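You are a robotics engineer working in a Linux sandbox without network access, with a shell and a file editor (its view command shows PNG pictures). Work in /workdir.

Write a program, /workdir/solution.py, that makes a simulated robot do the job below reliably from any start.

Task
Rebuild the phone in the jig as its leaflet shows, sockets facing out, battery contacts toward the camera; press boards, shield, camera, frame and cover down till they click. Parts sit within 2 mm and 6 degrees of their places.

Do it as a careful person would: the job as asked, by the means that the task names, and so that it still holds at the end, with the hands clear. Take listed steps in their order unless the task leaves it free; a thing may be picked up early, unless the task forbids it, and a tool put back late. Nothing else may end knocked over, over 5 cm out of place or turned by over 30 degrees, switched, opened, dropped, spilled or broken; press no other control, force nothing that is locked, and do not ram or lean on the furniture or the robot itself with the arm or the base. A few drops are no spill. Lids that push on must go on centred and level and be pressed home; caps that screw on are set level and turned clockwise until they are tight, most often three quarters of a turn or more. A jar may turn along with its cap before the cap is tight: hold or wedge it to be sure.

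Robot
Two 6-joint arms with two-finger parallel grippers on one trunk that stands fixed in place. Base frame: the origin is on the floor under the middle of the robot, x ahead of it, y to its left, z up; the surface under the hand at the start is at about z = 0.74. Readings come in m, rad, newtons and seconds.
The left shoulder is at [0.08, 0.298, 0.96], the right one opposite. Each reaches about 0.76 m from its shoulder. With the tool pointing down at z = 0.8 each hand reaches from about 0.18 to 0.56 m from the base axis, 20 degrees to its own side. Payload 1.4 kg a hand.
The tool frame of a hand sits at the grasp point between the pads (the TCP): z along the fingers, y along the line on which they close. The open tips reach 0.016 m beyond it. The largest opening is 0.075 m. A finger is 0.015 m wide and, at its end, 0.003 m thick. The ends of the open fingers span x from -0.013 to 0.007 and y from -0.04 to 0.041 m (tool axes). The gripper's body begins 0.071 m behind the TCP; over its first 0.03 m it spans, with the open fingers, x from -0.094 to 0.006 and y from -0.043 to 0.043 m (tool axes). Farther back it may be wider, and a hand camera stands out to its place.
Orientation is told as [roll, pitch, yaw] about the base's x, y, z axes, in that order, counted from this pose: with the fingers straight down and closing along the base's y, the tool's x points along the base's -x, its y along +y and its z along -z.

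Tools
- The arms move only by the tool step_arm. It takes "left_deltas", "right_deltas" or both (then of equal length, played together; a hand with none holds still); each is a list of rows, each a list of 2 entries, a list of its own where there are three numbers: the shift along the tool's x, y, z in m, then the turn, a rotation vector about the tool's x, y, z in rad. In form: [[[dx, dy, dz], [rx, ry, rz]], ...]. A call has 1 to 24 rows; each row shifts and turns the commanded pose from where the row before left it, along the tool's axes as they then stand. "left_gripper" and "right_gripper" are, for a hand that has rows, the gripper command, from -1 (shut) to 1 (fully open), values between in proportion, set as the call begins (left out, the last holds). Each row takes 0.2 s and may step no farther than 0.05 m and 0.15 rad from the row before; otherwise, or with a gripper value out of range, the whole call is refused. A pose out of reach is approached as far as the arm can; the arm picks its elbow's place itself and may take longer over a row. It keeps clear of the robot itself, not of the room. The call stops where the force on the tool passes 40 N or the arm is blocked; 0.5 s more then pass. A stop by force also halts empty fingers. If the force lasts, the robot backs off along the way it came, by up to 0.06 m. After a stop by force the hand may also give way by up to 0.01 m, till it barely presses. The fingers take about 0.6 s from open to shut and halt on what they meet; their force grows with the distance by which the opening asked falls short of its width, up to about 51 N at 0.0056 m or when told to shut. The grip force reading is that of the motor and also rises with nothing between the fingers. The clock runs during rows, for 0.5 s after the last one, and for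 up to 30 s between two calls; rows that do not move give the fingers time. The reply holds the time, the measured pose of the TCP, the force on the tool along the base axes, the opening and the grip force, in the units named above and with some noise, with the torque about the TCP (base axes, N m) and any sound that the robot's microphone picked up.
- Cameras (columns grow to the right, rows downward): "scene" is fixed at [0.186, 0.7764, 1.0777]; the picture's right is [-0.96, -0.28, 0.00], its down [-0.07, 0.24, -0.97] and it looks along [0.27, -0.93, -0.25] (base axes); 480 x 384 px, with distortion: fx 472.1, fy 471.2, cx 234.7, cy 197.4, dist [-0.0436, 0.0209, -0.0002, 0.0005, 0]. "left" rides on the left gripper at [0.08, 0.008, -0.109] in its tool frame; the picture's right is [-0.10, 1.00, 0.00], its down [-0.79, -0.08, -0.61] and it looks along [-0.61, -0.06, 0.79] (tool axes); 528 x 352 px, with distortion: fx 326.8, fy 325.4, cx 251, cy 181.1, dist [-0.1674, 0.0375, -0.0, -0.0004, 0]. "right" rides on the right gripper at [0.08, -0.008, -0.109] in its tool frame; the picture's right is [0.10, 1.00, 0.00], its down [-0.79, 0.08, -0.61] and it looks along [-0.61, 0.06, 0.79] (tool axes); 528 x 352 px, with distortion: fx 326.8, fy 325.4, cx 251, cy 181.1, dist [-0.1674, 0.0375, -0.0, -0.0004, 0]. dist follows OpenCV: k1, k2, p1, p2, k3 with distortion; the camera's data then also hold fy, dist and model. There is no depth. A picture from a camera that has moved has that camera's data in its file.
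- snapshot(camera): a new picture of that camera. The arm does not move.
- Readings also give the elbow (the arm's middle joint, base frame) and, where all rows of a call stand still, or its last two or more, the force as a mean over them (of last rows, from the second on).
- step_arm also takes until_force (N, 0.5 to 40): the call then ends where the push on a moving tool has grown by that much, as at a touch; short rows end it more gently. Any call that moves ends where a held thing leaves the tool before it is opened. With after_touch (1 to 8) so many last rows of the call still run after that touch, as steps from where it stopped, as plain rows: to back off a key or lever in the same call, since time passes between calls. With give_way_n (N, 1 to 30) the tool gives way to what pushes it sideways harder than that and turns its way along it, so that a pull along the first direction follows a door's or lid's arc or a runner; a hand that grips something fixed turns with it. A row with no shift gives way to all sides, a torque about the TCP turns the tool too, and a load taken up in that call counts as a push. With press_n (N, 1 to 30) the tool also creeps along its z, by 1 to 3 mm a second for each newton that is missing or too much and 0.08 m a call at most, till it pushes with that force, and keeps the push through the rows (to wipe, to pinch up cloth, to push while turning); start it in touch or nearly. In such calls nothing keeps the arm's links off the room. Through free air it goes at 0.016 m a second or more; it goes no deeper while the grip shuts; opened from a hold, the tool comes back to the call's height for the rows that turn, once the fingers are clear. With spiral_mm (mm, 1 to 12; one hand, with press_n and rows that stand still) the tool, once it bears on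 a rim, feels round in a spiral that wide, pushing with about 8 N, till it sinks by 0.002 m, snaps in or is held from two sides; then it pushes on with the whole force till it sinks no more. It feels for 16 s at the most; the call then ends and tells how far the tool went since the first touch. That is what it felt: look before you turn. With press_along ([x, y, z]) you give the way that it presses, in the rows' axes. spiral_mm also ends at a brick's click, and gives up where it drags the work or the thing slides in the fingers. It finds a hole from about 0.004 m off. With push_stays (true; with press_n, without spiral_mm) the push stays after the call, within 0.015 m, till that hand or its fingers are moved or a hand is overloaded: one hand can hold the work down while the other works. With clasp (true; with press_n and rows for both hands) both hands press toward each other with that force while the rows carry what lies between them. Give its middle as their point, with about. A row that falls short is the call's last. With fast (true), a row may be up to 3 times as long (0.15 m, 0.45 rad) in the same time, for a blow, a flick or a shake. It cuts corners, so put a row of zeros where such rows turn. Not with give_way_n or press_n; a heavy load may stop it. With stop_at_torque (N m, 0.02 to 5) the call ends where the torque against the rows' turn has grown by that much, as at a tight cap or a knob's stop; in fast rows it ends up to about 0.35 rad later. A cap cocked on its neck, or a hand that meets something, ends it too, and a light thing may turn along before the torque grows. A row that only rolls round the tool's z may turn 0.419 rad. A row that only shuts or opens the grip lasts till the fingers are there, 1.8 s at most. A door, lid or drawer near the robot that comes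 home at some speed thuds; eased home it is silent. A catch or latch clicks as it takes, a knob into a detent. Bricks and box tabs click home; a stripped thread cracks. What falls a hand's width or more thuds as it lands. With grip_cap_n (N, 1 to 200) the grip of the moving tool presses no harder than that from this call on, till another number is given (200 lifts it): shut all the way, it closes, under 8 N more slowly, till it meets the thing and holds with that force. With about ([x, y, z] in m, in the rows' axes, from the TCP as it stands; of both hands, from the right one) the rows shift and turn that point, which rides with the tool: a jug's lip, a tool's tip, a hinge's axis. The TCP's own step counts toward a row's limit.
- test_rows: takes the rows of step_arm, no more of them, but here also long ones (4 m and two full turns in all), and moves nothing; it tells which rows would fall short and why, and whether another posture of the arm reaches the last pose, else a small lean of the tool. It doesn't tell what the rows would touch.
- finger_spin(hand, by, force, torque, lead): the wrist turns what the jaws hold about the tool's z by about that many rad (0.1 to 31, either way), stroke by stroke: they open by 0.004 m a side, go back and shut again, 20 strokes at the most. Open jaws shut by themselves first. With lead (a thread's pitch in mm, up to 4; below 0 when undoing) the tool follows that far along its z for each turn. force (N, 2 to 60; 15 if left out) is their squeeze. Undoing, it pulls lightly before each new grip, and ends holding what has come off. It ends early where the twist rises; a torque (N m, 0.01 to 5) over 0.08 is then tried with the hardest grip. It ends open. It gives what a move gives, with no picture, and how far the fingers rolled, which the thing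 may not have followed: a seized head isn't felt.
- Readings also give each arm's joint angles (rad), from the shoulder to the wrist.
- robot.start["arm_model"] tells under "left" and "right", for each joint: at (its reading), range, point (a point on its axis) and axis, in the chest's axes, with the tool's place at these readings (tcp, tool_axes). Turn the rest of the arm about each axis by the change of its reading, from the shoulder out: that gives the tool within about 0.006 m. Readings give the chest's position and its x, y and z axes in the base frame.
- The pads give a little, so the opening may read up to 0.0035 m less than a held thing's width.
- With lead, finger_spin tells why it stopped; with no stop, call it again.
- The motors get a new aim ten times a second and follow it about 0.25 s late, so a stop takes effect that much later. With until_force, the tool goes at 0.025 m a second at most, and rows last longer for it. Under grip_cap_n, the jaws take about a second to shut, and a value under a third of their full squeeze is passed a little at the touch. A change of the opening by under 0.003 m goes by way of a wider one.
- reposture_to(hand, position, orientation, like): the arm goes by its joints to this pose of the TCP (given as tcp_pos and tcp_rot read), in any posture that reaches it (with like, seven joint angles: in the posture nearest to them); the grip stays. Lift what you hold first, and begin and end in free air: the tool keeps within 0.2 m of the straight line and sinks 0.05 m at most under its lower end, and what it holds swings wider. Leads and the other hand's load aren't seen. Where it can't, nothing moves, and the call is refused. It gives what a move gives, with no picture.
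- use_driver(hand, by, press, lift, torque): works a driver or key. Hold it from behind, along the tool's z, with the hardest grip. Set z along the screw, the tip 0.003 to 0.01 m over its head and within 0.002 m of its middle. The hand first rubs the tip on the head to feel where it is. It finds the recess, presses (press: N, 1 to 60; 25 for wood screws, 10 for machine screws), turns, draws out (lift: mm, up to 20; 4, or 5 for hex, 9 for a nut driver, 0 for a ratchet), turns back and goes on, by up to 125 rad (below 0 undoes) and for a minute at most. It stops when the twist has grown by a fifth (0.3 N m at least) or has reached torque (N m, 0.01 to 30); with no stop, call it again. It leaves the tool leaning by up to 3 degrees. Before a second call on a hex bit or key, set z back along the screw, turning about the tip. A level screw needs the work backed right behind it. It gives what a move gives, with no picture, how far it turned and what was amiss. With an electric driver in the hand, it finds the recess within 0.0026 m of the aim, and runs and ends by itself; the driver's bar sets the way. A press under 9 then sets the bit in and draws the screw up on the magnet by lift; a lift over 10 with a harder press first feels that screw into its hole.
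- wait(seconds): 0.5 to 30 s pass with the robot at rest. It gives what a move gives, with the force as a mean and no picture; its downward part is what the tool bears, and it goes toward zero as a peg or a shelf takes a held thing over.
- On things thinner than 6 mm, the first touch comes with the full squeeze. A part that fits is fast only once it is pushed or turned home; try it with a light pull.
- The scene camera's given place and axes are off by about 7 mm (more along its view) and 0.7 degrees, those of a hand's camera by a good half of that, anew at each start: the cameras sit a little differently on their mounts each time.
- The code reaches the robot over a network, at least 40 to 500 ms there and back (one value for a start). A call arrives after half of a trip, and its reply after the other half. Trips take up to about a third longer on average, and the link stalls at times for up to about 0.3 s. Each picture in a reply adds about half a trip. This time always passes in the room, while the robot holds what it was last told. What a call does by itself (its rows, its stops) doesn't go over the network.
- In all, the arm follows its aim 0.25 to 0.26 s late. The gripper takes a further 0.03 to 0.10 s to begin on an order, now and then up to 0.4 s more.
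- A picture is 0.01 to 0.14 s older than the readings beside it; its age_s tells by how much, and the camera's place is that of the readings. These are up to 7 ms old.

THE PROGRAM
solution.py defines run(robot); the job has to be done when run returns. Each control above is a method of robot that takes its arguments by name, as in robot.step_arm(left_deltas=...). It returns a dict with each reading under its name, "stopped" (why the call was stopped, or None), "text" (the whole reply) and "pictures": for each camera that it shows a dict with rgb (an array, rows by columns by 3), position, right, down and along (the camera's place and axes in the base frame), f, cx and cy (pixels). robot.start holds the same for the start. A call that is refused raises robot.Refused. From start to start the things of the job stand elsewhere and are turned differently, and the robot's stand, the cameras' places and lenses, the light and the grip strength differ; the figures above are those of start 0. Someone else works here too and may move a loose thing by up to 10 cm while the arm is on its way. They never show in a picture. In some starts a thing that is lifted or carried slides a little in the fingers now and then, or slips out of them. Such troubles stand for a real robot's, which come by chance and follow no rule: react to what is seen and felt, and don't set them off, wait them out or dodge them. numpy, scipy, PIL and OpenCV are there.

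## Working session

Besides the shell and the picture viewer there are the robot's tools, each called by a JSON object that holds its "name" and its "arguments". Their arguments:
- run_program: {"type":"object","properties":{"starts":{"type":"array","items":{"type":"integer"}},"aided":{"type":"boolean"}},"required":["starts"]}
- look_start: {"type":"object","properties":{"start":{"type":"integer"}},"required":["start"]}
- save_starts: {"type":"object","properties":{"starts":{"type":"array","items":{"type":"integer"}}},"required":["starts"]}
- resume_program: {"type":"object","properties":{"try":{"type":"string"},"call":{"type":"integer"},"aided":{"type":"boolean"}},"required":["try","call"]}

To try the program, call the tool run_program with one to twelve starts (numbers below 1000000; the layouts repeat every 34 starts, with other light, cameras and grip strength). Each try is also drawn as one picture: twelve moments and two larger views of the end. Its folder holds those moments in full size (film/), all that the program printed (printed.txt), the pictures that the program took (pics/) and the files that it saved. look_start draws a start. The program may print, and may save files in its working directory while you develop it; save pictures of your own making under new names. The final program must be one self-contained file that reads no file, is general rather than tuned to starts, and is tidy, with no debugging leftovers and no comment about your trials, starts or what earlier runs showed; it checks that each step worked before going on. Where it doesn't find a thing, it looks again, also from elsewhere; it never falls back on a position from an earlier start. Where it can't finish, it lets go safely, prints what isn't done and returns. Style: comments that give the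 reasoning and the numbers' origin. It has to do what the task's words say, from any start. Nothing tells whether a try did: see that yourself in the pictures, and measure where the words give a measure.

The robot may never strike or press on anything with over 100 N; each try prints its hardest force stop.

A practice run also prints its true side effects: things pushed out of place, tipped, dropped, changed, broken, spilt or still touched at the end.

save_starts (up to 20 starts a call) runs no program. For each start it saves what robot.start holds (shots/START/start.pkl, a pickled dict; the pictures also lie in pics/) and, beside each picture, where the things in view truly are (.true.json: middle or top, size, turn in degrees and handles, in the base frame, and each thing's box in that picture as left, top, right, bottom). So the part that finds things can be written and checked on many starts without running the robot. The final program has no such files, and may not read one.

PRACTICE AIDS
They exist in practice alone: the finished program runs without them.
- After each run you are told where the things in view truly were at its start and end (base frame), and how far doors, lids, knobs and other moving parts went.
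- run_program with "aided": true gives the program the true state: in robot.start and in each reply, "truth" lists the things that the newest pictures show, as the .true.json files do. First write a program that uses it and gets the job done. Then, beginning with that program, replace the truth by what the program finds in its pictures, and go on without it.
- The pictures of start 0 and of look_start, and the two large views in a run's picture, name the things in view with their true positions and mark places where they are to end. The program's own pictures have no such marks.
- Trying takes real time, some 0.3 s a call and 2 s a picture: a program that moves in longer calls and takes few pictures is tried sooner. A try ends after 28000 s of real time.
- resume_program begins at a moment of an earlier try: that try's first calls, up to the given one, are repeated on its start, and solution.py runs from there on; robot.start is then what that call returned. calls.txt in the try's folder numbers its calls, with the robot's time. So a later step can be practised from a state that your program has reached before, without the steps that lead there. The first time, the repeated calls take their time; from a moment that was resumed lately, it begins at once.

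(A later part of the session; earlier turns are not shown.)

```bash
cd /workdir; ls; wc -l src/*.py; cat src/f_job.py
```

```text
V2.pkl
__pycache__
ba.py
ba2.py
bc.py
build.sh
bz.py
dev.py
devh.py
e1.py
e60.py
ed.py
exp1.py
exp10.py
exp11.py
exp12.py
exp13.py
exp14.py
exp15.py
exp16.py
exp17.py
exp2.py
exp3.py
exp4.py
exp5.py
exp6.py
exp7.py
exp8.py
exp9.py
g1.py
g2.py
greyV2.pkl
jigV2.pkl
kin.py
layouts.pkl
m_all.py
m_finger.py
mk.sh
mk14.sh
models.py
mont.py
mx.sh
old
p1.py
p2.py
p_1.py
p_2.py
par.json
par2.json
par2a.json
picmap.py
pics
pm.py
pr1.pkl
pr1.py
prog.py
pv.py
rect.py
runs
sh.sh
shots
solution.py
solution_fallback.py
src
start0
sum.sh
t24.py
t5.py
t_seek.py
t_seek2.py
tools.py
u1.py
u10.py
u11.py
u12.py
u13.py
u14.py
u15.py
u16.py
u17.py
u18.py
u19.py
u2.py
u20.py
u21.py
u22.py
u23.py
u24.py
u25.py
u26.py
u27.py
u28.py
u29.py
u3.py
u30.py
u4.py
u5.py
u6.py
u7.py
u8.py
u9.py
v
vis.py
w1.py
w2.py
whiteV3.pkl
x1.py
zz.py
zz2.py
    96 src/a_geometry.py
   211 src/b_shapes.py
   353 src/c_vision.py
   287 src/d_arm.py
   334 src/e_bench.py
   644 src/f_job.py
  1925 total

# ---------------------------------------------------------------------------------------------
# The job.

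class Grasp:
    """Which arm takes a part, and how: the hand's pose in the part's axes."""

    SQUEEZE = 3.0       # mm by which the opening asked falls short of the part's width, at 9 N a mm

    def __init__(self, arm, part, heading, tilt):
        self.arm, self.part, self.heading = arm, part, heading
        self.width = part.widths[heading // 90 % 2]
        self.hand = pose(axes=tool_axes(90 + heading, tilt))
        self.tip = np.r_[part.hold, np.mean(part.tips)]
        if part.round:
            # It touches the pads along one upright line, and is squeezed out once the top of that leaves them.
            # So the pads' corner, 1.4 mm up the fingers, is put where that point lies equally far inside both of its edges.
            lean = np.radians(tilt)
            self.tip[1] = (part.height - self.tip[2] - 1.4 * np.cos(lean)) * np.tan(lean - np.pi / 4) + 1.4 * np.sin(lean)
        self.hand[:3, 3] = self.tip - self.hand[:3, :3] @ TIP


def levelled(at):
    return pose(at[:3, 3], yaw=yaw_of(at))


class Job:
    IN_JIG = spread((0.9, 0.9, 0.15), (0.2, 0.15, 0.6))     # the phone has 1.3 mm of play there
    BEYOND = 3.5        # mm by which a lid starts beyond the phone, where the round corners leave it room sideways
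    FIRM = 3.5          # N upward at which something bears the hand; the joints' friction alone reads up to 2.5

    def __init__(self, robot):
        self.bench = Bench(robot)
        self.jig, self.chassis = self.bench.jig, self.bench.chassis
        self.buzzer = next(part for part in self.bench.parts if part.round)
        self.grasp = None       # the last one taken
        self.unseen = 0         # in how many pictures running the held part has not been made out
        self.popped = 0         # how many parts have popped out and not clicked in again
        self.tampings = 0       # how often the buzzer may still be levelled

    # Places

    def seat(self, part):
        return self.chassis.pose @ part.seat

    def offset(self, part):
        """A part's pose from its seat."""
        return inverse(self.seat(part)) @ (self.grasp.arm.camera(self.jig)[0] @ part.pose if part.carried else part.pose)

    def miss(self, part, goal):
        """The twist (mm and degrees) that the part's lead lacks of a pose given from the seat."""
        return DEGREES * twist_between(self.offset(part) @ part.lead, goal @ part.lead)

    def tips_on(self, part):
        """Where the fingertips are on the held part."""
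        return apply(inverse(part.pose) @ self.grasp.arm.fingers.pose, TIP)

    # Taking a part

    def plan(self, part, goals, site, headings):
        """The best grasp that reaches a part where it lies and at those goals, or None.

        An upright hand sees best and a bent elbow moves most finely. Past a tilt of 50 degrees
        the hand's camera would come down on the table.
        """
        options = []
        for arm, heading in itertools.product(self.bench.arms, headings):
            for tilt in range(20, 51, 5) if part.widths[heading // 90 % 2] else []:
                grasp, elbow = Grasp(arm, part, heading, tilt), 1.0
                for at, where in [(levelled(part.pose), part.site)] + [(goal, site) for goal in goals]:
                    tool = arm.tool_for(at @ grasp.hand, where)
                    if not arm.linkage.reaches(tool):
                        break
                    elbow = min(elbow, arm.linkage.solve(tool)[0][2])
                else:
                    options.append((tilt + abs(heading) / 10 + 40 * (1 - elbow) + 150 * max(0, 0.78 - elbow), grasp))
        return min(options, key=lambda option: option[0])[1] if options else None

    def fetch(self, part):
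        """Takes a part so that it can go into the phone; failing that, lays it down for the other arm, or better turned."""
        seat = self.seat(part)
        headings = (0, -90, 90) if part.name == "battery" else (0,)
        goals = [seat, seat @ part.entry(0)]
        errand = [self.seat(self.buzzer)] if part.name == "earphone socket" else []
        grasp = self.plan(part, goals + errand, self.jig, headings) or self.plan(part, goals, self.jig, headings)
        if grasp:
            return self.pick(grasp)
        for angle, (site, place) in itertools.product(sorted(range(-150, 151, 30), key=abs), self.resting_places(part)):
            goal = pose(place[:3, 3], yaw=yaw_of(seat) + angle)
            if angle and site is self.jig and part.half.max() > 15:
                continue
            grasp = self.plan(part, [goal], site, (0, -90, 90, 180))
            if grasp:
                self.pick(grasp)
                return self.set_down(part, goal @ grasp.hand, site, place)
        raise Trouble(f"the {part.name} is out of reach")

    def resting_places(self, part):
        """Where a part can be laid down, the best place first.

        Both arms reach the battery's bay while that is empty; the logic board lies across it. Else a
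        large part has its posts, and a small one the free patch amid the white board.
        """
        board, large = next(board for board in self.bench.boards if part in board.layout), part.half.max() > 15
        places = [(board, board.base.pose @ (part.home if large else pose((10, 20, 5.6))))]
        if board is self.bench.boards[0] and not any(other.lid for other in self.bench.built):
            places.insert(0, (self.jig, self.chassis.pose @ pose((0, -16, 5.1) if large else (-4.4, -15.6, 3.1))))
        return places

    def look_at(self, arm, part):
        """Looks at a part that is to be taken. If it is not where it was, it counts as lost."""
        site, fix = part.site, part.site.fix
        for _ in range(2):
            view = self.bench.look(arm, site)
            if view.trusted and view.support(part) + view.gain(part) > 0.3:
                return
        if not view.trusted:
            self.bench.resight(arm, site)
            if site.fix is not fix:
                raise Trouble(f"the {site.base.name} has been moved")
        self.lose(part)

    @staticmethod
    def lose(part):
        part.site.give_up(part)
        part.mistaken.append(part.pose)
        raise Trouble(f"the {part.name} is not where it was")

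    def pick(self, grasp):
        bench, arm, part, site = self.bench, grasp.arm, grasp.part, grasp.part.site
        self.grasp, self.unseen = grasp, 0
        bench.take_turn(arm)
        bench.acquaint(arm, site)
        # In the phone, and round the logic board's can, the fingers have only 2.5 mm a side.
        gap = grasp.width + (4 if site is self.jig and part.half.max() < 15 else 4.5 if part.hold[0] > 5 else 8)
        low, high = part.tips
        wide = grasp.width > 30
        window = np.array([1, 3 if wide else 0.85 if part.round else 1.1 if part.half.max() < 8 else 1.6, 0.35 * (high - low), 1.5, 0.6 if wide else 1.2, 1.5])

        def target(height):
            return arm.tool_for(raised(levelled(part.pose) @ grasp.hand, height), site)

        def tips():
            return levelled(part.pose) @ pose(grasp.tip, yaw=grasp.heading)

        def astray():
            return apply(inverse(tips()) @ arm.hand(site), TIP) / window[:3]

        arm.travel(target(45), gap)
        self.look_at(arm, part)
        arm.shift(target(13))
        arm.creep(target(7), tips(), (1.5, 2, 2, 2, 2, 2))
        self.look_at(arm, part)
        for _ in range(8):
            arm.creep(target(0), tips(), window)
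            self.look_at(arm, part)
            if (np.abs(astray()) < [1.6, 1.3, 1.3]).all():
                break
        else:
            raise Trouble(f"the fingers do not come to rest at the {part.name}")
        arm.grip(grasp.width - grasp.SQUEEZE)
        # Closing may slide the part; in the phone it may also right it.
        part.spread = spread((1, 1, 0.5), (4, 4, 3)) if site is self.jig else spread((1, 1, 0.12), (1, 1, 2))
        bench.look(arm, site)
        part.misses = 0 if self.holds() else part.misses + 1
        if part.misses or np.abs(astray()[:2]).max() > 2.5 or not -3 < astray()[2] < 2:
            # From down here the camera cannot tell how far it has been pushed, so the next try starts from above.
            arm.grip(gap)
            part.spread = part.spread + spread((2, 2, 0.1), (1, 1, 4))
            if part.misses > 1:
                self.lose(part)
            raise Trouble(f"no good hold of the {part.name}")
        site.give_up(part)
        part.sprung = False
        part.pose, part.former, part.carried, arm.held = inverse(arm.camera(site)[0]) @ part.pose, None, True, part
        part.spread = part.spread + spread(0.15, 0.7)
        arm.lift()

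    def holds(self):
        """On a part the pads give by about a third of the squeeze; on nothing the jaws come to the opening asked."""
        return -0.7 * Grasp.SQUEEZE < self.grasp.arm.gap - self.grasp.width < 1.5

    def let_go(self, part, site):
        """Ends the push first, as fingertips that bear on a board may drag it out of its catches when they open."""
        arm = self.grasp.arm
        part.pose, arm.held = arm.camera(site)[0] @ part.pose, None
        part.spread = spread((1, 1, 0.7), (4, 4, 3))
        site.receive(part)
        arm.relax()
        arm.loosen()
        arm.lift()

    def set_down(self, part, hand, site, place):
        """Lays the held part down at that place, with the hand turned as in that pose."""
        arm, bench = self.grasp.arm, self.bench

        def target(height):
            at = hand @ inverse(arm.fingers.pose) @ part.pose
            lowest = min(apply(at, part.corners)[:, 2].min(), apply(hand, TIP)[2])
            return arm.tool_for(pose([*(place[:2, 3] - at[:2, 3]), place[2, 3] - lowest + height]) @ hand, site)

        bench.acquaint(arm, site)
        arm.travel(target(45))
        bench.look(arm, site)
        arm.shift(target(13))
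        for height in (6, 0.5):
            arm.creep(target(height), place, (1.5, 1.5, 1, 2, 2, 2))
            bench.look(arm, site)
        self.let_go(part, site)
        part.pose = pose([*part.pose[:2, 3], place[2, 3]], yaw=yaw_of(part.pose))
        part.spread = spread((2, 2, 0.1), (0.5, 0.5, 5))

    def lay_aside(self, part):
        """It is laid as it is to go into the phone, but a long part rather as its posts stand."""
        arm, options = self.grasp.arm, []
        for site, place in self.resting_places(part):
            turns = [pose(place[:3, 3], yaw=yaw_of(self.seat(part))), place]
            options += [(at @ self.grasp.hand, site, place) for at in (turns[::-1] if part.half.max() > 25 else turns)]
        self.set_down(part, *max(options, key=lambda option: arm.linkage.reaches(arm.tool_for(*option[:2]))))

    # Putting it in

    def jolt(self):
        """When touched, the phone may shift in the jig; it is never far from its middle."""
        if self.grasp.part.name == "frame":
            return      # the little that the frame leaves in view of the chassis would only mislead
        chassis, base = self.chassis, self.jig.base.pose
        chassis.pose = base @ from_twist(0.85 * to_twist(inverse(base) @ chassis.pose))
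        chassis.spread = 0.72 * chassis.spread + 0.28 * self.IN_JIG

    def look_in(self, arm):
        part = arm.held
        if arm.pushing:
            self.jolt()
        if arm.pushing and part:
            # What is pushed on may swivel between the pads.
            part.spread = part.spread + self.bench.slide(arm, spread(0, (1.5, 0, 0)))
        view = self.bench.look(arm, self.jig)
        if part and not self.holds():
            raise Trouble(f"the {part.name} has left the fingers")
        self.unseen = self.unseen + 1 if part and view.support(part) < 0.25 else 0

    def clicked(self, part):
        """Whether the part in work has snapped in. Which part a pop comes from is not to be heard, so pops are counted."""
        while self.bench.sounds:
            sound = self.bench.sounds.pop(0)
            if sound == "snap" and part.press and not part.clicked:
                part.clicked = True
            else:
                self.popped = max(0, self.popped + (sound == "pop") - (sound == "snap"))
        return part.clicked

    @staticmethod
    def window(part):
        """How closely a part is steered: the pockets' bevelled rims take it in from about 0.6 mm off."""
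        return np.r_[0.6, 0.9 if part.lid else 0.6, 1.5, 1.2, np.minimum(1.5, np.degrees(0.4 / part.half))]

    def hover(self, arm, part, exactly=None):
        """Brings the part to 2.5 mm over the rim, or exactly to a height. Gives False if the hold will not do."""
        def target(height):
            hand = self.seat(part) @ part.entry(height, self.BEYOND) @ inverse(part.pose) @ arm.fingers.pose
            return arm.tool_for(hand, self.jig)

        def well_held():
            slid = DEGREES * to_twist(inverse(part.pose) @ arm.fingers.pose @ inverse(self.grasp.hand))
            return (self.tips_on(part)[2] > part.tips[0] - 1 and np.abs(slid[3:]).max() < 12 and self.unseen < 3
                    and lean_of(target(0) @ pose(axes=DOWN)) < 58 and arm.linkage.reaches(pose([-12, 0, 0]) @ target(0)))

        self.bench.acquaint(arm, self.jig)
        if not well_held():
            return False
        arm.travel(target(45))
        self.look_in(arm)
        if not well_held():
            return False
        arm.shift(target(part.rim + 14))
        arm.creep(target(part.rim + 8), self.seat(part) @ part.lead, (1.5, 2, 2, 2, 2, 2))
        self.look_in(arm)
        stages = [(part.rim + 2.5, self.window(part) * [1.3, 1.6, 1.3, 1, 1, 1])]
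        if exactly:
            stages.append((exactly, self.window(part) * [0.7, 0.8, 0.55, 1, 1, 1]))
        for height, window in stages:
            for turns in range(6):
                if not well_held():
                    return False
                arm.creep(target(height), self.seat(part) @ part.lead, window)
< truncated lines 404-471 >
...)
            # A wall that is not yet below the rim would pass over it, so it is only brought near.
            self.steer(arm, part, part.entry(part.rim - 2, -1.6 if low else 0.8), 6, self.FIRM + 0.4 * turns)
        # The hand does not turn for this: with its far edge borne, the lid swivels between the pads, easily so at a third of the grip.
        arm.ease(9)
        # Over its last 3 degrees the frame would be levered down on the camera and pop it, so it is left to fall that far.
        for height in (6,) if part.name == "frame" else (4, 0.5, -1):
            self.steer(arm, part, pose([0, -0.7, height]), 7, shutting=True)       # drawn back a little, to keep the far wall in touch

    def push(self, arm, sideways, down):
        arm.bear(self.chassis.pose[:3, :3] @ [*sideways, -down])

    def tamp(self, arm, part, under):
        """Presses on another part with the level underside of the held one. Gives False if that has slid in the fingers."""
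        seat, rim = part.seat, part.rim
        part.seat, part.rim = raised(under.seat, under.height), 0.7
        try:
            if not self.hover(arm, part):
                return False
            # Once in touch it is not steered any more, as rubbing would tip the other part.
            self.steer(arm, part, np.eye(4), 8, low=0.8)
            for force in (1.5, 3, 4.5, 6):
                if arm.force[2] < self.FIRM + 1:
                    self.push(arm, (0, 0), force)
            arm.lift()
            return True
        finally:
            part.seat, part.rim = seat, rim

    def level_buzzer(self, arm, part):
        """The buzzer's ring is tapered, and holds it at whatever slant the opening fingers leave it: up to 8 degrees."""
        buzzer = self.buzzer
        while self.tampings and buzzer in self.bench.built and self.tamp(arm, part, buzzer):
            self.review(buzzer)
            self.tampings = self.tampings - 1 if lean_of(self.offset(buzzer)) > 3 else 0

    def insert(self, part):
        arm = self.grasp.arm
        if part.name == "earphone socket":
            self.level_buzzer(arm, part)
            if self.buzzer not in self.bench.built:
                return self.lay_aside(part)
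        # The shield is so low that the fingers reach its underside. Opening on the logic board, they would pop
        # both. So it is let go just over its fence, gently lest the pads flick it, and is pressed afterwards.
        if not self.hover(arm, part, part.rim + 1.1 if part.stacked else None):
            return self.lay_aside(part)
        if part.stacked:
            arm.ease(2)
        else:
            (self.hook_on if part.lid else self.rub_in)(arm, part)
            # It is pressed while the fingers still keep it from turning.
            for force in (1.5, 3, 5):
                if part.press and part.name != "frame" and not self.clicked(part):
                    self.push(arm, (0, 0), force)
        self.let_go(part, self.jig)
        self.check(arm, part)

    # Checking and mending

    def inspect(self, arm, part):
        """Measures a part in the phone from two sides; from one alone, farther and higher look alike. Gives whether it is there."""
        self.jolt()
        self.jolt()
        part.pose, part.spread = self.seat(part), spread((1, 1, 0.7), (4, 4, 3))
        point, views = self.seat(part)[:3, 3], []
        inward = -35 if arm.side == "left" else 35
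        surely = self.clicked(part) or part.sprung
        for distance, heading in ((150, 0), (150, inward), (200, inward / 2), (200, -inward / 2)):
            if len(views) < 2 and self.bench.overlook(arm, point, distance + part.half[1], heading):
                view = self.bench.look(arm, self.jig)
                if view.support(self.jig.base, self.chassis) > 0.42 and (surely or view.support(part) + view.gain(part) > 0.3):
                    views.append(view)
        if self.clicked(part) and not self.popped and not part.stacked:
            return True
        if not surely and (not views or np.mean([view.gain(part) for view in views]) < 0.025):
            return False

        # With one side on the rim a part's top is off by only 2 or 3 px, so each way of lying is tried by itself.
        seat = inverse(self.chassis.pose) @ self.seat(part)
        rocks = part.round      # the buzzer does, about its middle, by 0.115 rad, till its edge meets the floor
        merit, at, at_spread = self.bench.weigh(part, views, seat, spread((0.5, 0.5, 0.15), (1, 1, 2)))
        fits = [(merit + 3, at, at_spread)]       # the best of eight wrong guesses gains up to 3 by chance
        if not rocks or np.linalg.norm(self.offset(part)[:3, 3]) > 1:
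            fits.append(self.bench.weigh(part, views, inverse(self.chassis.pose) @ part.pose, spread(0.3, 1)))
        for angle in np.radians(range(0, 360, 45)):
            way = np.array([np.cos(angle), np.sin(angle), 0])
            slope = 0.115 if rocks else part.rim / (2 * np.hypot(*(way[:2] * part.half)))
            guess = seat @ pose((way + [0, 0, part.rim / 2]) * (not rocks), turn(slope * np.cross(way, [0, 0, 1])))
            fits.append(self.bench.weigh(part, views, guess, spread((0.4, 0.4, 0.2), 0.7) if rocks else spread((0.7, 0.7, 0.2), (2, 2, 5))))
            if part.half.max() < 15:
                # An opening pad may flick a small part some 3 mm aside. The wider spread alone gains up to 4.
                merit, *fit = self.bench.weigh(part, views, seat @ pose(3.2 * way + 0.7 * part.rim * UP), spread((1, 1, 0.5), 5))
                fits.append((merit - 4, *fit))
        _, at, part.spread = max(fits, key=lambda fit: fit[0])
        part.pose = self.chassis.pose @ at
        return True

    def check(self, arm, part):
        if not self.inspect(arm, part):
            self.jig.give_up(part)
            raise Trouble(f"the {part.name} is not in its place")

    def review(self, part):
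        """Measures a part anew that is built in. If it has been shifted, it is missing again."""
        if part in self.bench.built:
            self.bench.single_out(part)
            self.check(self.grasp.arm, part)
            if self.done(part):
                self.accept(part)

    def within(self, part, shift, height):
        """The task allows 2 mm and 6 degrees; a quarter of that is left for the error of measuring."""
        miss = DEGREES * to_twist(self.offset(part))
        lean = min(4, np.degrees(1.2 / part.half.max()) + 0.5) * height
        turned = abs(miss[5])
        if part.round:      # the buzzer is levelled afterwards
            lean, turned = 9 * height, 0
        return np.hypot(*miss[:2]) < shift + part.lid and miss[2] < height and np.hypot(*miss[3:5]) < lean and turned < 4.5 * height

    def touch(self, part, aside=(0, 0)):
        """Sets the shut fingertips on a part in the phone, rather those of the arm that is there already. Gives the arm."""
        at = self.chassis.pose @ self.bench.built[part] if part in self.bench.built else part.pose
        point = apply(at, part.press or (*aside, part.height))
        options = itertools.product(range(20, 51, 5), self.bench.arms)
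        for tilt, arm in sorted(options, key=lambda option: option[0] + 16 * (option[1] is not self.grasp.arm)):
            hand = pose(axes=tool_axes(90 + yaw_of(self.chassis.pose), tilt))
            hand[:3, 3] = point - hand[:3, :3] @ TIP
            if arm.linkage.reaches(pose([15, 0, 0]) @ arm.tool_for(hand, self.jig)):
                break
        else:
            raise Trouble(f"the {part.name} is out of reach")
        self.bench.take_turn(arm)
        self.bench.acquaint(arm, self.jig)
        arm.travel(arm.tool_for(raised(hand, 45), self.jig), 0)
        self.look_in(arm)
        arm.shift(arm.tool_for(raised(hand, 13), self.jig))
        for height, window in ((6, 1.5), (2.5, 1), (0.6, 1)):
            arm.creep(arm.tool_for(raised(hand, height), self.jig), pose(point), (window, window, window, 3, 3, 3))
            if height > 1:
                self.look_in(arm)
        return arm

    def nudge(self, part):
        """Rubs a part toward its seat with the fingertips, and presses it down; a loose one on its higher side."""
        away = self.offset(part)
        arm = self.touch(part, 0.45 * part.half * away[2, :2] / max(np.linalg.norm(away[2, :2]), 0.05))
        way = -(away[:2, 3] - part.height * away[:2, 2])
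        way /= max(np.linalg.norm(way), 0.5)
        # From 8 N on, a push on the shield levers the logic board out of its catches. Only the lids take more.
        steps = [(0, 2.5), (1.5, 2.5), (2.5, 3), (3, 3.5), (0, 4.5)] + [(0, 6)] * bool(part.press) + [(0, 9), (0, 12)] * part.lid
        for sideways, force in steps:
            if not self.clicked(part):
                self.push(arm, sideways * way, force)
        arm.lift()
        self.check(arm, part)

    def refasten(self):
        """After a pop, measures the parts with catches. One that has sprung up is to be put in anew.

        If all seem to be in their places, or a lid hides them, those that can be reached are pressed till as many have clicked again.
        """
        tops = {part: part.seat[2, 3] + part.height for part in self.bench.parts if part in self.bench.built or part.site is self.jig}
        lids = [top for part, top in tops.items() if part.lid]
        fastened = [part for part, top in tops.items() if part.press and part in self.bench.built and top >= max(lids, default=0)]
        for part in fastened:
            if self.popped and not lids:
                self.bench.single_out(part)
                self.inspect(self.grasp.arm, part)
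                if not self.within(part, 1.5, 0.8):
                    return self.unfasten(part)
                self.bench.build_in(part)
        for part in fastened:
            if self.popped:
                print(f"Something has popped; pressing the {part.name} again.")
                arm = self.touch(part)
                for force in (2.5, 4, 5.5):
                    self.clicked(part)
                    if self.popped:
                        self.push(arm, (0, 0), force)
                arm.lift()
                self.clicked(part)

    def unfasten(self, part):
        print(f"The {part.name} has popped out.")
        part.clicked, part.sprung, self.popped = False, True, max(0, self.popped - 1)

    def recover(self, part):
        """Gets the hands clear after a step has failed. A part that has left the fingers counts as lost."""
        for arm in self.bench.arms:
            if arm.held and not self.holds():
                part.pose, part.carried, arm.held = arm.camera(self.jig)[0] @ part.pose, False, None
            if arm.held and self.clicked(part):
                self.let_go(part, self.jig)
            elif arm.tool[2, 3] < CRUISE - 20:
                if not arm.held and self.grasp and self.holds():
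                    arm.loosen()
                arm.lift()

    def done(self, part):
        """A part clicks only in its place, so a click counts for more than a measurement, if it is surely its own and no pop has followed."""
        if part.press:
            return self.clicked(part) and (self.within(part, 2 if part.stacked else 3, 2.5) or not (self.popped or part.stacked))
        return self.within(part, 1.5, 1)

    def accept(self, part):
        if part.name == "frame":
            self.chassis.pose = levelled(part.pose) @ inverse(part.seat)
        miss = DEGREES * to_twist(self.offset(part))
        angle = np.linalg.norm(miss[3:5] if part.round else miss[3:])
        measure = f"lies {np.linalg.norm(miss[:3]):.1f} mm and {angle:.1f} degrees off its place"
        print(f"The {part.name} {'has clicked in' if part.clicked else measure}.")
        self.bench.build_in(part)

    def install(self, part):
        """Works on a part till it is seen in its place, and has clicked if it is to."""
        nudges, failed = 0, False
        if part.round:
            self.tampings = 2
        for _ in range(24):
            try:
                if failed:
                    failed = False
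                    self.recover(part)
                elif part in self.bench.built:
                    return self.refasten()
                elif part.carried:
                    nudges = 0
                    self.insert(part)
                elif part is not self.missing()[0]:
                    return
                elif part.site is None:
                    if not (self.bench.search(part) or self.bench.search(part)):
                        break
                elif part.site is not self.jig:
                    self.fetch(part)
                elif self.done(part):
                    self.accept(part)
                    if part.name == "camera":       # the fingers open to within 1 mm of the buzzer
                        self.review(self.buzzer)
                elif part.clicked:
                    self.unfasten(part)
                elif self.within(part, 1.7 if part.stacked else 3, 3.5) and nudges <= bool(part.press):
                    nudges += 1
                    if part.lid:
                        self.refasten()
                    self.nudge(part)
                elif part.press and self.within(part, 1.2, 0.7):
                    # A click between two calls is not heard. Unlatched, it would stand about 1 mm high; pulled, it would lift the phone.
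                    print(f"The {part.name} is down and has been pressed twice, so it must have clicked before.")
                    part.clicked, self.popped = True, self.popped + part.sprung
                else:
                    self.fetch(part)
            except Trouble as trouble:
                print(trouble)
                failed = True
        raise Trouble(f"the {part.name} does not get into its place")

    def missing(self):
        return [part for part in self.bench.parts if part not in self.bench.built]

    def rebuild(self):
        """Always takes up the first part that is missing, as one may also pop or be knocked out again."""
        for _ in range(2 * len(self.bench.parts)):
            if self.missing():
                self.install(self.missing()[0])

    def withdraw(self):
        """Lays down what is still held, and takes both hands away. A move that is stopped is tried again."""
        for arm, _ in itertools.product(self.bench.arms, range(3)):
            try:
                if arm.held and self.holds():
                    self.lay_aside(arm.held)
                self.bench.park(arm)
            except Trouble as trouble:
                print(trouble)


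def run(robot):
    job = Job(robot)
    try:
        job.bench.survey()
        job.rebuild()
    except Trouble as trouble:
        print(trouble)
    job.withdraw()
    if job.missing():
        print("Not in the phone: " + ", ".join(part.name for part in job.missing()))
    elif job.popped:
        print("A part has popped and has not clicked in again.")
    else:
        print("The phone is rebuilt.")
```

```bash
cd /workdir; sed -n 258,345p src/f_job.py; cat src/e_bench.py
```

```text
    def hover(self, arm, part, exactly=None):
        """Brings the part to 2.5 mm over the rim, or exactly to a height. Gives False if the hold will not do."""
        def target(height):
            hand = self.seat(part) @ part.entry(height, self.BEYOND) @ inverse(part.pose) @ arm.fingers.pose
            return arm.tool_for(hand, self.jig)

        def well_held():
            slid = DEGREES * to_twist(inverse(part.pose) @ arm.fingers.pose @ inverse(self.grasp.hand))
            return (self.tips_on(part)[2] > part.tips[0] - 1 and np.abs(slid[3:]).max() < 12 and self.unseen < 3
                    and lean_of(target(0) @ pose(axes=DOWN)) < 58 and arm.linkage.reaches(pose([-12, 0, 0]) @ target(0)))

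        self.bench.acquaint(arm, self.jig)
        if not well_held():
            return False
        arm.travel(target(45))
        self.look_in(arm)
        if not well_held():
            return False
        arm.shift(target(part.rim + 14))
        arm.creep(target(part.rim + 8), self.seat(part) @ part.lead, (1.5, 2, 2, 2, 2, 2))
        self.look_in(arm)
        stages = [(part.rim + 2.5, self.window(part) * [1.3, 1.6, 1.3, 1, 1, 1])]
        if exactly:
            stages.append((exactly, self.window(part) * [0.7, 0.8, 0.55, 1, 1, 1]))
        for height, window in stages:
            for turns in range(6):
                if not well_held():
                    return False
                arm.creep(target(height), self.seat(part) @ part.lead, window)
                self.look_in(arm)
                if self.clicked(part) or (np.abs(self.miss(part, part.entry(height, self.BEYOND))) < (1.4 + 0.15 * turns) * window).all():
                    break
            else:
                raise Trouble(f"the {part.name} does not come to rest over its place")
        return True

    def steer(self, arm, part, goal, steps, firm=FIRM, low=-np.inf, shutting=False):
        """Steers the held part toward a pose, or till it is that low, and looks.

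        It goes down only by about 1 mm a step, and only till something bears it.
        """
        arm.pushing = True
        window = self.window(part) * [0.6, 0.6, 0.3, 0.7, 1, 1]
        lead = pose([*part.hold, 0]) if shutting else part.lead
        for _ in range(steps):
            miss, borne = DEGREES * twist_between(self.offset(part) @ lead, goal @ lead), arm.force[2]
            miss[3] *= not shutting
            # A reading below 0 tells that the joints' friction has to be turned round first, at about 0.3 N a mm.
            miss[2] = np.clip(miss[2], 1.5 * min(borne, 0) - 1.3, 0)
            if borne > firm:
                miss[2:5] = [borne > firm + 2, 0, 0]
            if self.clicked(part) or (np.abs(miss) < window).all():
                break
            arm.step(miss, self.seat(part) @ lead, window)
            if self.offset(part)[2, 3] < low and arm.force[2] < firm:
                break
        if not self.clicked(part):
            self.look_in(arm)

    def rub_in(self, arm, part):
        """Rubs the level part over the rim till it has sunk into its pocket, or as far as the fingers let it.

        The camera looks along y and judges that worst. So a part that stays on the rim is swept to and fro that way,
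        and one that stays low is taken to be in.
        """
        aims, swept = [1.3, -1.3, 2.6, -2.6, 0, 0], 0
        aim = stays = lows = 0
        for turns in range(16):
            x, y, z = self.offset(part)[:3, 3]
            aside = max(abs(x), abs(y) - swept)
            sunk = max(0.45, min(0.7, 0.4 + 0.04 * turns) * part.rim, 1.07 * part.rim - self.tips_on(part)[2] + 0.3)
            lows = lows + 1 if z < sunk and abs(x) < 1.2 and aside < 2.5 else 0
            if self.clicked(part) or lows > 2 or z < sunk and aside < 0.6 + 0.3 * (part.rim - z) + 0.03 * turns:
                return
            if aside > 5:
                break
            arrived = max(abs(x), abs(y - aim)) < 0.8
            stays += arrived and arm.force[2] > self.FIRM
            if swept or stays > 2:
                if not aims:
                    return
                aim = aims.pop(0)
                swept = max(swept, abs(aim))
            depth = 1.5 if arrived or swept else 0.4
            self.steer(arm, part, pose([0, aim, min(z, part.rim) - depth]), 5, self.FIRM + 0.2 * min(turns, 8), sunk - 0.2)
        raise Trouble(f"the {part.name} does not go in")

    def hook_on(self, arm, part):
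# ---------------------------------------------------------------------------------------------
# The bench: what stands where.

REACH = (250, 775, -525, 525)       # the stretch of the table in which the arms can work


class Part(Thing):
    """A part of the phone, and how it is handled.

    home:   where it lies on its board
    seat:   where it belongs, on the chassis
    hold:   x and y of the middle of what the fingers take it by
    widths: its width there along x and along y; None where the fingers have no room
    tips:   the least and the most height of the fingertips over its underside
    rim:    the height, over its seat, of the wall that it goes into or over
    press:  where it is pressed till it clicks; None if it only lies in its pocket
    """

    def __init__(self, name, solids, home, seat, widths, tips, rim, hold=(0, 0), press=None):
        super().__init__(name, solids)
        self.home, self.seat, self.widths, self.tips = home, pose(seat), widths, tips
        self.rim, self.hold, self.press = rim, hold, press
        self.half = np.abs(self.corners[:, :2]).max(0)
        # A lid is hooked over the phone's far end and then shut, so it is steered by its far edge; the others by their middle.
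        self.lid = bool(self.half[1] > 50)
        self.lead = pose([0, self.half[1] * self.lid, 0])
        self.round = name == "buzzer"
        # The shield goes on the logic board, so a click under it may be that one's. With a wall on its fence, it cannot be rubbed home.
        self.stacked = name == "shield"
        self.alike = {"buzzer": 1, "camera": 90, "shield": 180, "speaker": 180}.get(name, 360)     # degrees after which it looks the same
        self.site, self.clicked = None, False
        self.sprung = False     # whether it is thought to have popped; that lifts it by only about 1 mm
        self.misses = 0         # how many times running the jaws have shut on nothing where it was seen
        self.mistaken = []      # places where something else was taken for it
        self.former = None      # its pose in the hand before it was last seen to slide

    def entry(self, height, beyond=0.0):
        """Its pose on the way in, from its seat. A lid may lie beyond that, and has its near end up by 0.1 rad."""
        return pose([0, beyond * self.lid, height]) @ self.lead @ pose(axes=turn([-0.1 * self.lid, 0, 0])) @ inverse(self.lead)


class Site:
    """The jig or a board, standing level on the mat, with the things that go with it."""

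    def __init__(self, base, foot, layout):
        self.base, self.foot, self.layout = base, foot, layout
        self.parts = list(layout)
        self.fix = None

    @property
    def things(self):
        return [self.base] + self.parts

    def receive(self, part):
        part.site, part.carried = self, False
        self.parts.append(part)

    def give_up(self, part):
        part.site = None
        self.parts.remove(part)


def make_parts():
    """In the leaflet's order. Where that is free, the buzzer comes first, as its fingers would brush the camera."""
    return [
        Part("logic board", logic_shape(), pose((-46, 39.5, 14.15)), (0.05, 8.8, 4.95), (15.8, 13.9), (0.4, 1.8), 0.3, (13, 14.85), (9.5, 14.85, 3.1)),
        Part("shield", shield_shape(), pose((34, 56, 12)), (-11, 23.6, 5.45), (20.3, 16.3), (-0.7, 0.7), 1.9, press=(0, 0, 2.65)),
        Part("buzzer", buzzer_shape(), pose((40, -14, 13.9)), (17.15, 46.7, 3.6), (10.7, 10.7), (0.3, 1.9), 1.3),
        Part("camera", camera_shape(), pose((-8, -14, 13.95)), (0.05, 46.1, 3.2), (11.8, 11.8), (1.7, 3.3), 1.7, press=(0, 0, 7.1)),
        Part("earphone socket", earphone_shape(), pose((-56, -14, 14)), (-17.55, 46.45, 3.1), (8.8, 13.8), (1.3, 3), 1.8),
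        Part("port board", port_shape(), pose((-42, -60, 14.05)), (-10.45, -47.95, 3.5), (8.6, 12), (1, 2.5), 1.5, (0.5, 0), (0.5, 0, 3.95)),
        Part("speaker", speaker_shape(), pose((22, -60, 13.9)), (14.05, -48, 3.2), (16.8, 12.1), (1.3, 3), 1.9),
        Part("frame", frame_shape(), pose((-46, 27, 11.25)), (0.1, -0.1, 2.2), (59.1, None), (-1.2, 2), 2.6, (0, -28), (0, 14, 7.7)),
        Part("battery", battery_shape(), pose((0, -76, 13.85), yaw=90), (-4.4, -15.7, 3.5), (39.4, 45.6), (2.3, 3.9), 6.4),
        Part("cover", cover_shape(), pose((46, 25, 11.8)), (0.1, -0.1, 6.25), (58.8, None), (0.6, 2.6), 3.6, (0, -28), (0, 0, 4.85)),
    ]


class Bench:
    AT_REST = spread((0.7, 0.7, 0.05), (0.1, 0.1, 1.5))     # a part on its post, or the chassis in the jig
    WANDER = spread((0.15, 0.15, 0.01), (0.02, 0.02, 0.2))  # added for each picture, as their errors are alike
    NUDGED = spread((4, 4, 0.5), (1, 1, 8))
    SLID = spread((0.2, 1, 2.5), (8, 0.5, 0.5))     # x is the line on which the fingers close
    WANDER_IN_HAND = spread(0.08, 0.05)

    def __init__(self, robot):
        self.sounds = []
        self.arms = [Arm(robot, side, self.sounds) for side in ("left", "right")]
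        self.built = {}         # the parts in the phone, with their poses on the chassis
        self.parts = make_parts()
        self.chassis = Thing("chassis", chassis_shape())
        self.jig = Site(Thing("jig", jig_shape()), TABLE + 24, {self.chassis: np.eye(4)})
        self.boards = [Site(Thing("white board", white_board_shape()), TABLE, {part: part.home for part in self.parts[:7]}),
                       Site(Thing("grey board", grey_board_shape()), TABLE, {part: part.home for part in self.parts[7:]})]
        self.sites = [self.jig] + self.boards
        for site in self.sites:
            for thing in site.parts:
                thing.site = site

    def build_in(self, part):
        """A part that has clicked sits within 0.3 mm of its seat, which is closer than it can be measured."""
        self.jig.give_up(part)
        offset = to_twist(inverse(self.chassis.pose @ part.seat) @ part.pose)
        self.built[part] = part.seat @ from_twist(offset * (0 if part.clicked else 0.7))
        self.rebuild()

    def single_out(self, part):
        part.pose = self.chassis.pose @ self.built.pop(part)
        self.jig.receive(part)
        self.rebuild()

    def rebuild(self):
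        """What is in the phone moves with the chassis, so it is seen as one thing with it."""
        self.chassis.reshape(chassis_shape() + [solid.placed(at) for part, at in self.built.items() for solid in part.solids])

    def park(self, arm):
        side = 1 if arm.side == "left" else -1
        tool = pose([230, 340 * side, 1000], tool_axes(0, 0))
        if np.linalg.norm(arm.tool[:3, 3] - tool[:3, 3]) > 60:
            arm.travel(tool)

    def take_turn(self, arm):
        for other in self.arms:
            if other is not arm:
                self.park(other)

    def overlook(self, arm, point, distance=270, heading=0, least_tilt=0):
        """Takes the camera to where it has that point in the part of its picture that the fingers leave free."""
        self.take_turn(arm)
        ray = np.array([0, -0.25, 1]) / np.hypot(0.25, 1)
        for tilt in range(least_tilt, 46, 5):
            tool = pose(axes=tool_axes(heading, tilt))
            camera = tool @ arm.mount
            sight = camera[:3, :3] @ ray
            tool[:3, 3] = point - camera[:3, 3] - sight * max(distance, (point[2] - camera[2, 3] - CRUISE) / sight[2])
            if arm.linkage.reaches(tool):
                arm.travel(tool, None if arm.held else 75)
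                return True
        return False

    def seek(self, arm, site, picture):
        """Looks for a site all over a picture; gives the view that fits, or None."""
        camera = picture.pose
        hiding = [thing for thing in (arm.fingers, arm.held) if thing]
        known = site.fix is not None
        offsets = {thing: inverse(site.base.pose) @ thing.pose if known else site.layout[thing] for thing in site.parts}
        offsets[site.base] = np.eye(4)
        solids = [solid.placed(offsets[thing]) for thing in site.things for solid in thing.solids]

        def matches(limits, yaws, count):
            plan = Plan(picture, camera, [(thing, thing.pose) for thing in hiding], limits, TABLE + 12, 3.5)
            return plan.matches(solids, site.foot, yaws, 175, count=count)

        places = matches(REACH, range(0, 360, 10), 4)
        if known:
            places += matches(span(150, 150, *site.base.pose[:2, 3]), yaw_of(site.base.pose) + np.array([-8, 0, 8]), 1)
        best = None
        for at in places:
            copies = [copy.copy(thing) for thing in site.things]
            for thing, twin in zip(site.things, copies):
                twin.pose, twin.spread = at @ offsets[thing], self.AT_REST * (thing is not site.base)
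            # The match has fixed the direction to the site. Its distance and slant are as poor as the readings.
            ray, camera_spread = at[:3, 3] - camera[:3, 3], spread(4, (2.5, 2.5, 4))
            camera_spread[:3, :3] += 0.04 ** 2 * np.outer(ray, ray)
            view = best_view(picture, camera, at[:3, 3], camera_spread, copies, hiding, restarts=1)
            if best is None or view.merit > best.merit:
                best = view
        # Wrong matches come to a merit of about 0, an emptied board to 50. A first fix is to rest on more than that.
        if best is None or best.merit < (35 if known else 100) or best.support(*best.traced) < (0.5 if known else 0.55):
            return None
        return best

    def sight(self, arm, site, picture):
        """Finds a site anew, and fixes its pose if it had none or has been moved."""
        view = self.seek(arm, site, picture)
        if view is None:
            return False
        seen_from = inverse(view.poses[0]) @ view.camera
        if site.fix is not None:
            camera, camera_spread = arm.camera(site, 1)
            miss = twist_between(camera @ inverse(arm.mount), site.base.pose @ seen_from @ inverse(arm.mount))
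            if miss @ np.linalg.solve(camera_spread + spread(2, 0.5), miss) > 30:
                site.fix = None
        if site.fix is None:
            site.fix, site.base.pose = object(), view.poses[0]
            believed = arm.camera(site, 1)[0] @ inverse(seen_from)
            site.base.pose = pose([*believed[:2, 3], site.foot], yaw=yaw_of(believed))
        for thing, twin, at in zip(site.parts, view.traced[1:], view.poses[1:]):
            thing.pose, thing.spread = site.base.pose @ inverse(view.poses[0]) @ at, self.AT_REST
        true_tool = site.base.pose @ seen_from @ inverse(arm.mount)
        arm.error.learn(arm.joints, site, twist_between(arm.tool, true_tool), spread(1.5, 0.4))
        return True

    def survey(self):
        """Sweeps the mat within reach, each arm its own half, till the jig and both boards are found."""
        left, right = self.arms
        for arm, x, y in [(left, 520, 150), (right, 540, -150), (left, 580, 0), (right, 520, -300), (left, 500, 300),
                          (right, 620, 30), (left, 420, 100), (right, 420, -100), (left, 650, 200), (right, 650, -200)]:
            if all(site.fix for site in self.sites):
                return
            if self.overlook(arm, np.array([x, y, TABLE]), 360):
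                picture = arm.picture()
                for site in self.sites:
                    if site.fix is None:
                        self.sight(arm, site, picture)
        missing = [site.base.name for site in self.sites if site.fix is None]
        if missing:
            raise Trouble("not found: " + ", ".join(missing))

    def acquaint(self, arm, site):
        """An arm that has not seen a site yet is off by too much for the edges alone."""
        if not any(sample["fix"] is site.fix for sample in arm.error.samples):
            self.resight(arm, site)

    def resight(self, arm, site):
        for distance, heading in ((290, 0), (380, 0), (320, 30), (320, -30)):
            if self.overlook(arm, site.base.pose[:3, 3], distance, heading) and self.sight(arm, site, arm.picture()):
                return
        raise Trouble(f"the {site.base.name} is not to be seen")

    @staticmethod
    def slide(arm, at_tips):
        """Carries a spread from the fingertips, with x across them and z upright, to the held part."""
        hand = inverse(arm.held.pose) @ arm.fingers.pose
        carry = adjoint(pose(apply(hand, TIP), yaw=np.degrees(np.arctan2(hand[1, 1], hand[0, 1]))))
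        return carry @ at_tips @ carry.T

    def look(self, arm, site):
        """Takes a picture and brings the camera's pose and those of the things in it up to date."""
        picture = arm.picture()
        carried = [thing for thing in (arm.fingers, arm.held) if thing]
        for thing in site.parts:
            thing.spread = thing.spread + self.WANDER
        for thing in carried:
            thing.spread = thing.spread + self.WANDER_IN_HAND
        camera, camera_spread = arm.camera(site, 1)
        unsure = np.trace(camera_spread[:3, :3]) > 3 ** 2
        view = best_view(picture, camera, arm.tool[:3, 3], 2 * camera_spread, site.things + carried, good=0.55, restarts=5 * unsure)
        held = arm.held
        # An edge behind a held part can feign a slide, so its former pose is heard again in each picture.
        if held and held.former is not None and view.anew(held, held.former, held.spread).merit > view.merit_of(held):
            held.pose, held.former = held.former, None
            view = View(picture, camera, arm.tool[:3, 3], 2 * camera_spread, view.traced, guess=view.unknowns)
        for index, part in enumerate(view.traced):
            if isinstance(part, Part) and view.sought[index] > 10 and (part.carried or view.support(part) < 0.3):
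                wider = part.spread + (self.slide(arm, self.SLID) if part.carried else self.NUDGED)
                second = view.anew(part, part.pose, wider, 2)
                # If the part has not moved, the wider spread alone gains up to about 2 and 0.04 for each point.
                if second.merit > view.merit_of(part) + 2.5 + 0.05 * second.sought[0] and second.support(*second.traced) > 0.4:
                    guess = view.unknowns.copy()
                    part.former, part.spread, guess[1 + index] = part.pose, wider, second.unknowns[1]
                    view = View(picture, camera, arm.tool[:3, 3], 2 * camera_spread, view.traced, guess=guess)
        # A right fit finds 0.35 to 0.8 of the edges, a wrong one up to 0.35. Less will do if it is close to what was expected.
        view.trusted = view.support(*site.things) > (0.3 if np.sum(view.unknowns[0] ** 2) < 6 else 0.42)
        if view.trusted:
            arm.error.learn(arm.joints, site, twist_between(arm.tool, view.camera @ inverse(arm.mount)), 0.5 * view.spread_of(),
                            arm.pushing)
            carried += site.parts
        for thing in carried:
            if view.support(thing) > 0.3:
                thing.pose, thing.spread = view.pose_of(thing), view.spread_of(thing)
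        return view

    def weigh(self, part, views, guess, guess_spread):
        """Fits a part in the phone to several views, from a guess of its pose on the chassis. Gives merit, pose and spread."""
        merit = 0
        for view in views:
            chassis = view.pose_of(self.chassis)
            fit = view.anew(part, chassis @ guess, guess_spread)
            merit, guess, guess_spread = merit + fit.merit, inverse(chassis) @ fit.poses[0], fit.spread_of(*fit.traced) + self.WANDER
        return merit, guess, guess_spread

    def nearest_site(self, point):
        return min(self.sites, key=lambda site: np.linalg.norm(site.base.pose[:2, 3] - point[:2]))

    def spot(self, arm, part, view, target):
        """Seeks a part round a point, lying on whatever is there. Gives its pose, or None."""
        picture, camera, last = view.picture, view.camera, part.pose
        others = [thing for site in self.sites for thing in site.things if thing is not part]
        placed = [(thing, inverse(camera) @ thing.pose) for thing in others]
        hiding = [(arm.fingers, arm.fingers.pose)] + [(thing, at) for thing, at in placed if isinstance(thing, Part)]
        plan = Plan(picture, camera, hiding, span(105, 105, *target[:2]), TABLE + 6 + part.height, max(0.7, part.half.max() / 16))
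        # Metal may look darker than it is, which comes to the same as a brighter ground.
        grounds = MAT_COLOUR, (165, 165, 162), (250, 250, 245), (70, 72, 75)
        guesses = [board.base.pose @ part.home for board in self.boards if part in board.layout]
        for at in (at for ground in grounds for at in plan.matches(part.solids, TABLE + 6, range(0, 360, 15), 70, ground, 5)):
            # It rests on the highest thing that lies behind it in the picture, or else on the mat.
            points = apply(inverse(camera) @ at, part.corners[::3] * [0.6, 0.6, 0] + [*(0.4 * np.array(part.hold)), 0])
            behind = apply(camera, points * (cast(points[:, :2] / points[:, 2:], placed)[0] / points[:, 2])[:, None])
            foot = max(TABLE, np.percentile(behind[:, 2], 85))
            ray = raised(at, part.height)[:3, 3] - camera[:3, 3]
            top = camera[:3, 3] + ray * (foot + part.height - camera[2, 3]) / ray[2]
            guesses += [pose([*top[:2], foot], yaw=yaw) for yaw in (yaw_of(at), yaw_of(last))]

        fits = []
        for at in guesses:
            # Of the turns that look alike, the one nearest to its last is the likeliest.
            twin = copy.copy(part)
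            twin.pose = pose(at[:3, 3], yaw=yaw_of(at) + part.alike * np.round((yaw_of(last) - yaw_of(at)) / part.alike))
            twin.spread = spread((2, 2, 1.5), (4, 4, 8))
            fit = View(picture, camera, at[:3, 3], spread(0, 0), [twin], others + [arm.fingers])
            apart = np.linalg.norm([at[:2, 3] - place[:2, 3] for place in [last] + part.mistaken], axis=1)
            doubt = apart[0] / 30 + 8 * np.sum(apart[1:] < 6)
            if fit.support(twin) > 0.3 and fit.merit > doubt - 4:
                doubt += 60 * (0.05 - np.clip(fit.gain(twin), -0.2, 0.2))
                twin.pose, twin.spread = fit.poses[0], fit.spread_of(twin)
                fits.append((fit.merit - doubt, doubt, twin))

        # Edges that the known things explain as well speak for nothing, so what counts is the whole picture's gain.
        def merit(things):
            return View(picture, camera, target, spread(0, 0), others + things, [arm.fingers]).merit

        bare = merit([])
        gains = [(merit([twin]) - bare - doubt, twin.pose) for _, doubt, twin in sorted(fits, key=lambda fit: -fit[0])[:8]]
        gain, at = max(gains, key=lambda pair: pair[0], default=(0, None))
        return at if gain > 8 else None      # parts come to 15 or more, odd things on the mat to 7

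    def search(self, part):
        """Looks for a part round the place where it was last, from ever farther around. Gives whether it is found."""
        around = [(0, 0, 0), (0, 0, 30), (0, 0, -30), (-80, 0, 0), (0, 100, 0), (0, -100, 0), (80, 0, 0),
                  (-90, 130, 0), (-90, -130, 0), (70, 170, 0), (70, -170, 0), (-180, 0, 0), (0, 0, 15)]
        for x, y, heading in around:
            target = np.r_[part.pose[:2, 3] + [x, y], TABLE + 6]
            site = self.nearest_site(target)
            for arm in sorted(self.arms, key=lambda arm: np.linalg.norm(arm.linkage.points[0] - target)):
                self.acquaint(arm, site)
                if self.overlook(arm, target, 170 + part.half.max(), heading, 0 if x or y else 20):
                    at = self.spot(arm, part, self.look(arm, site), target)
                    if at is not None:
                        part.pose, part.spread = at, spread((1.5, 1.5, 1), (2, 2, 8))
                        self.nearest_site(part.pose[:3, 3]).receive(part)
                        return True
                    break
        return False
```

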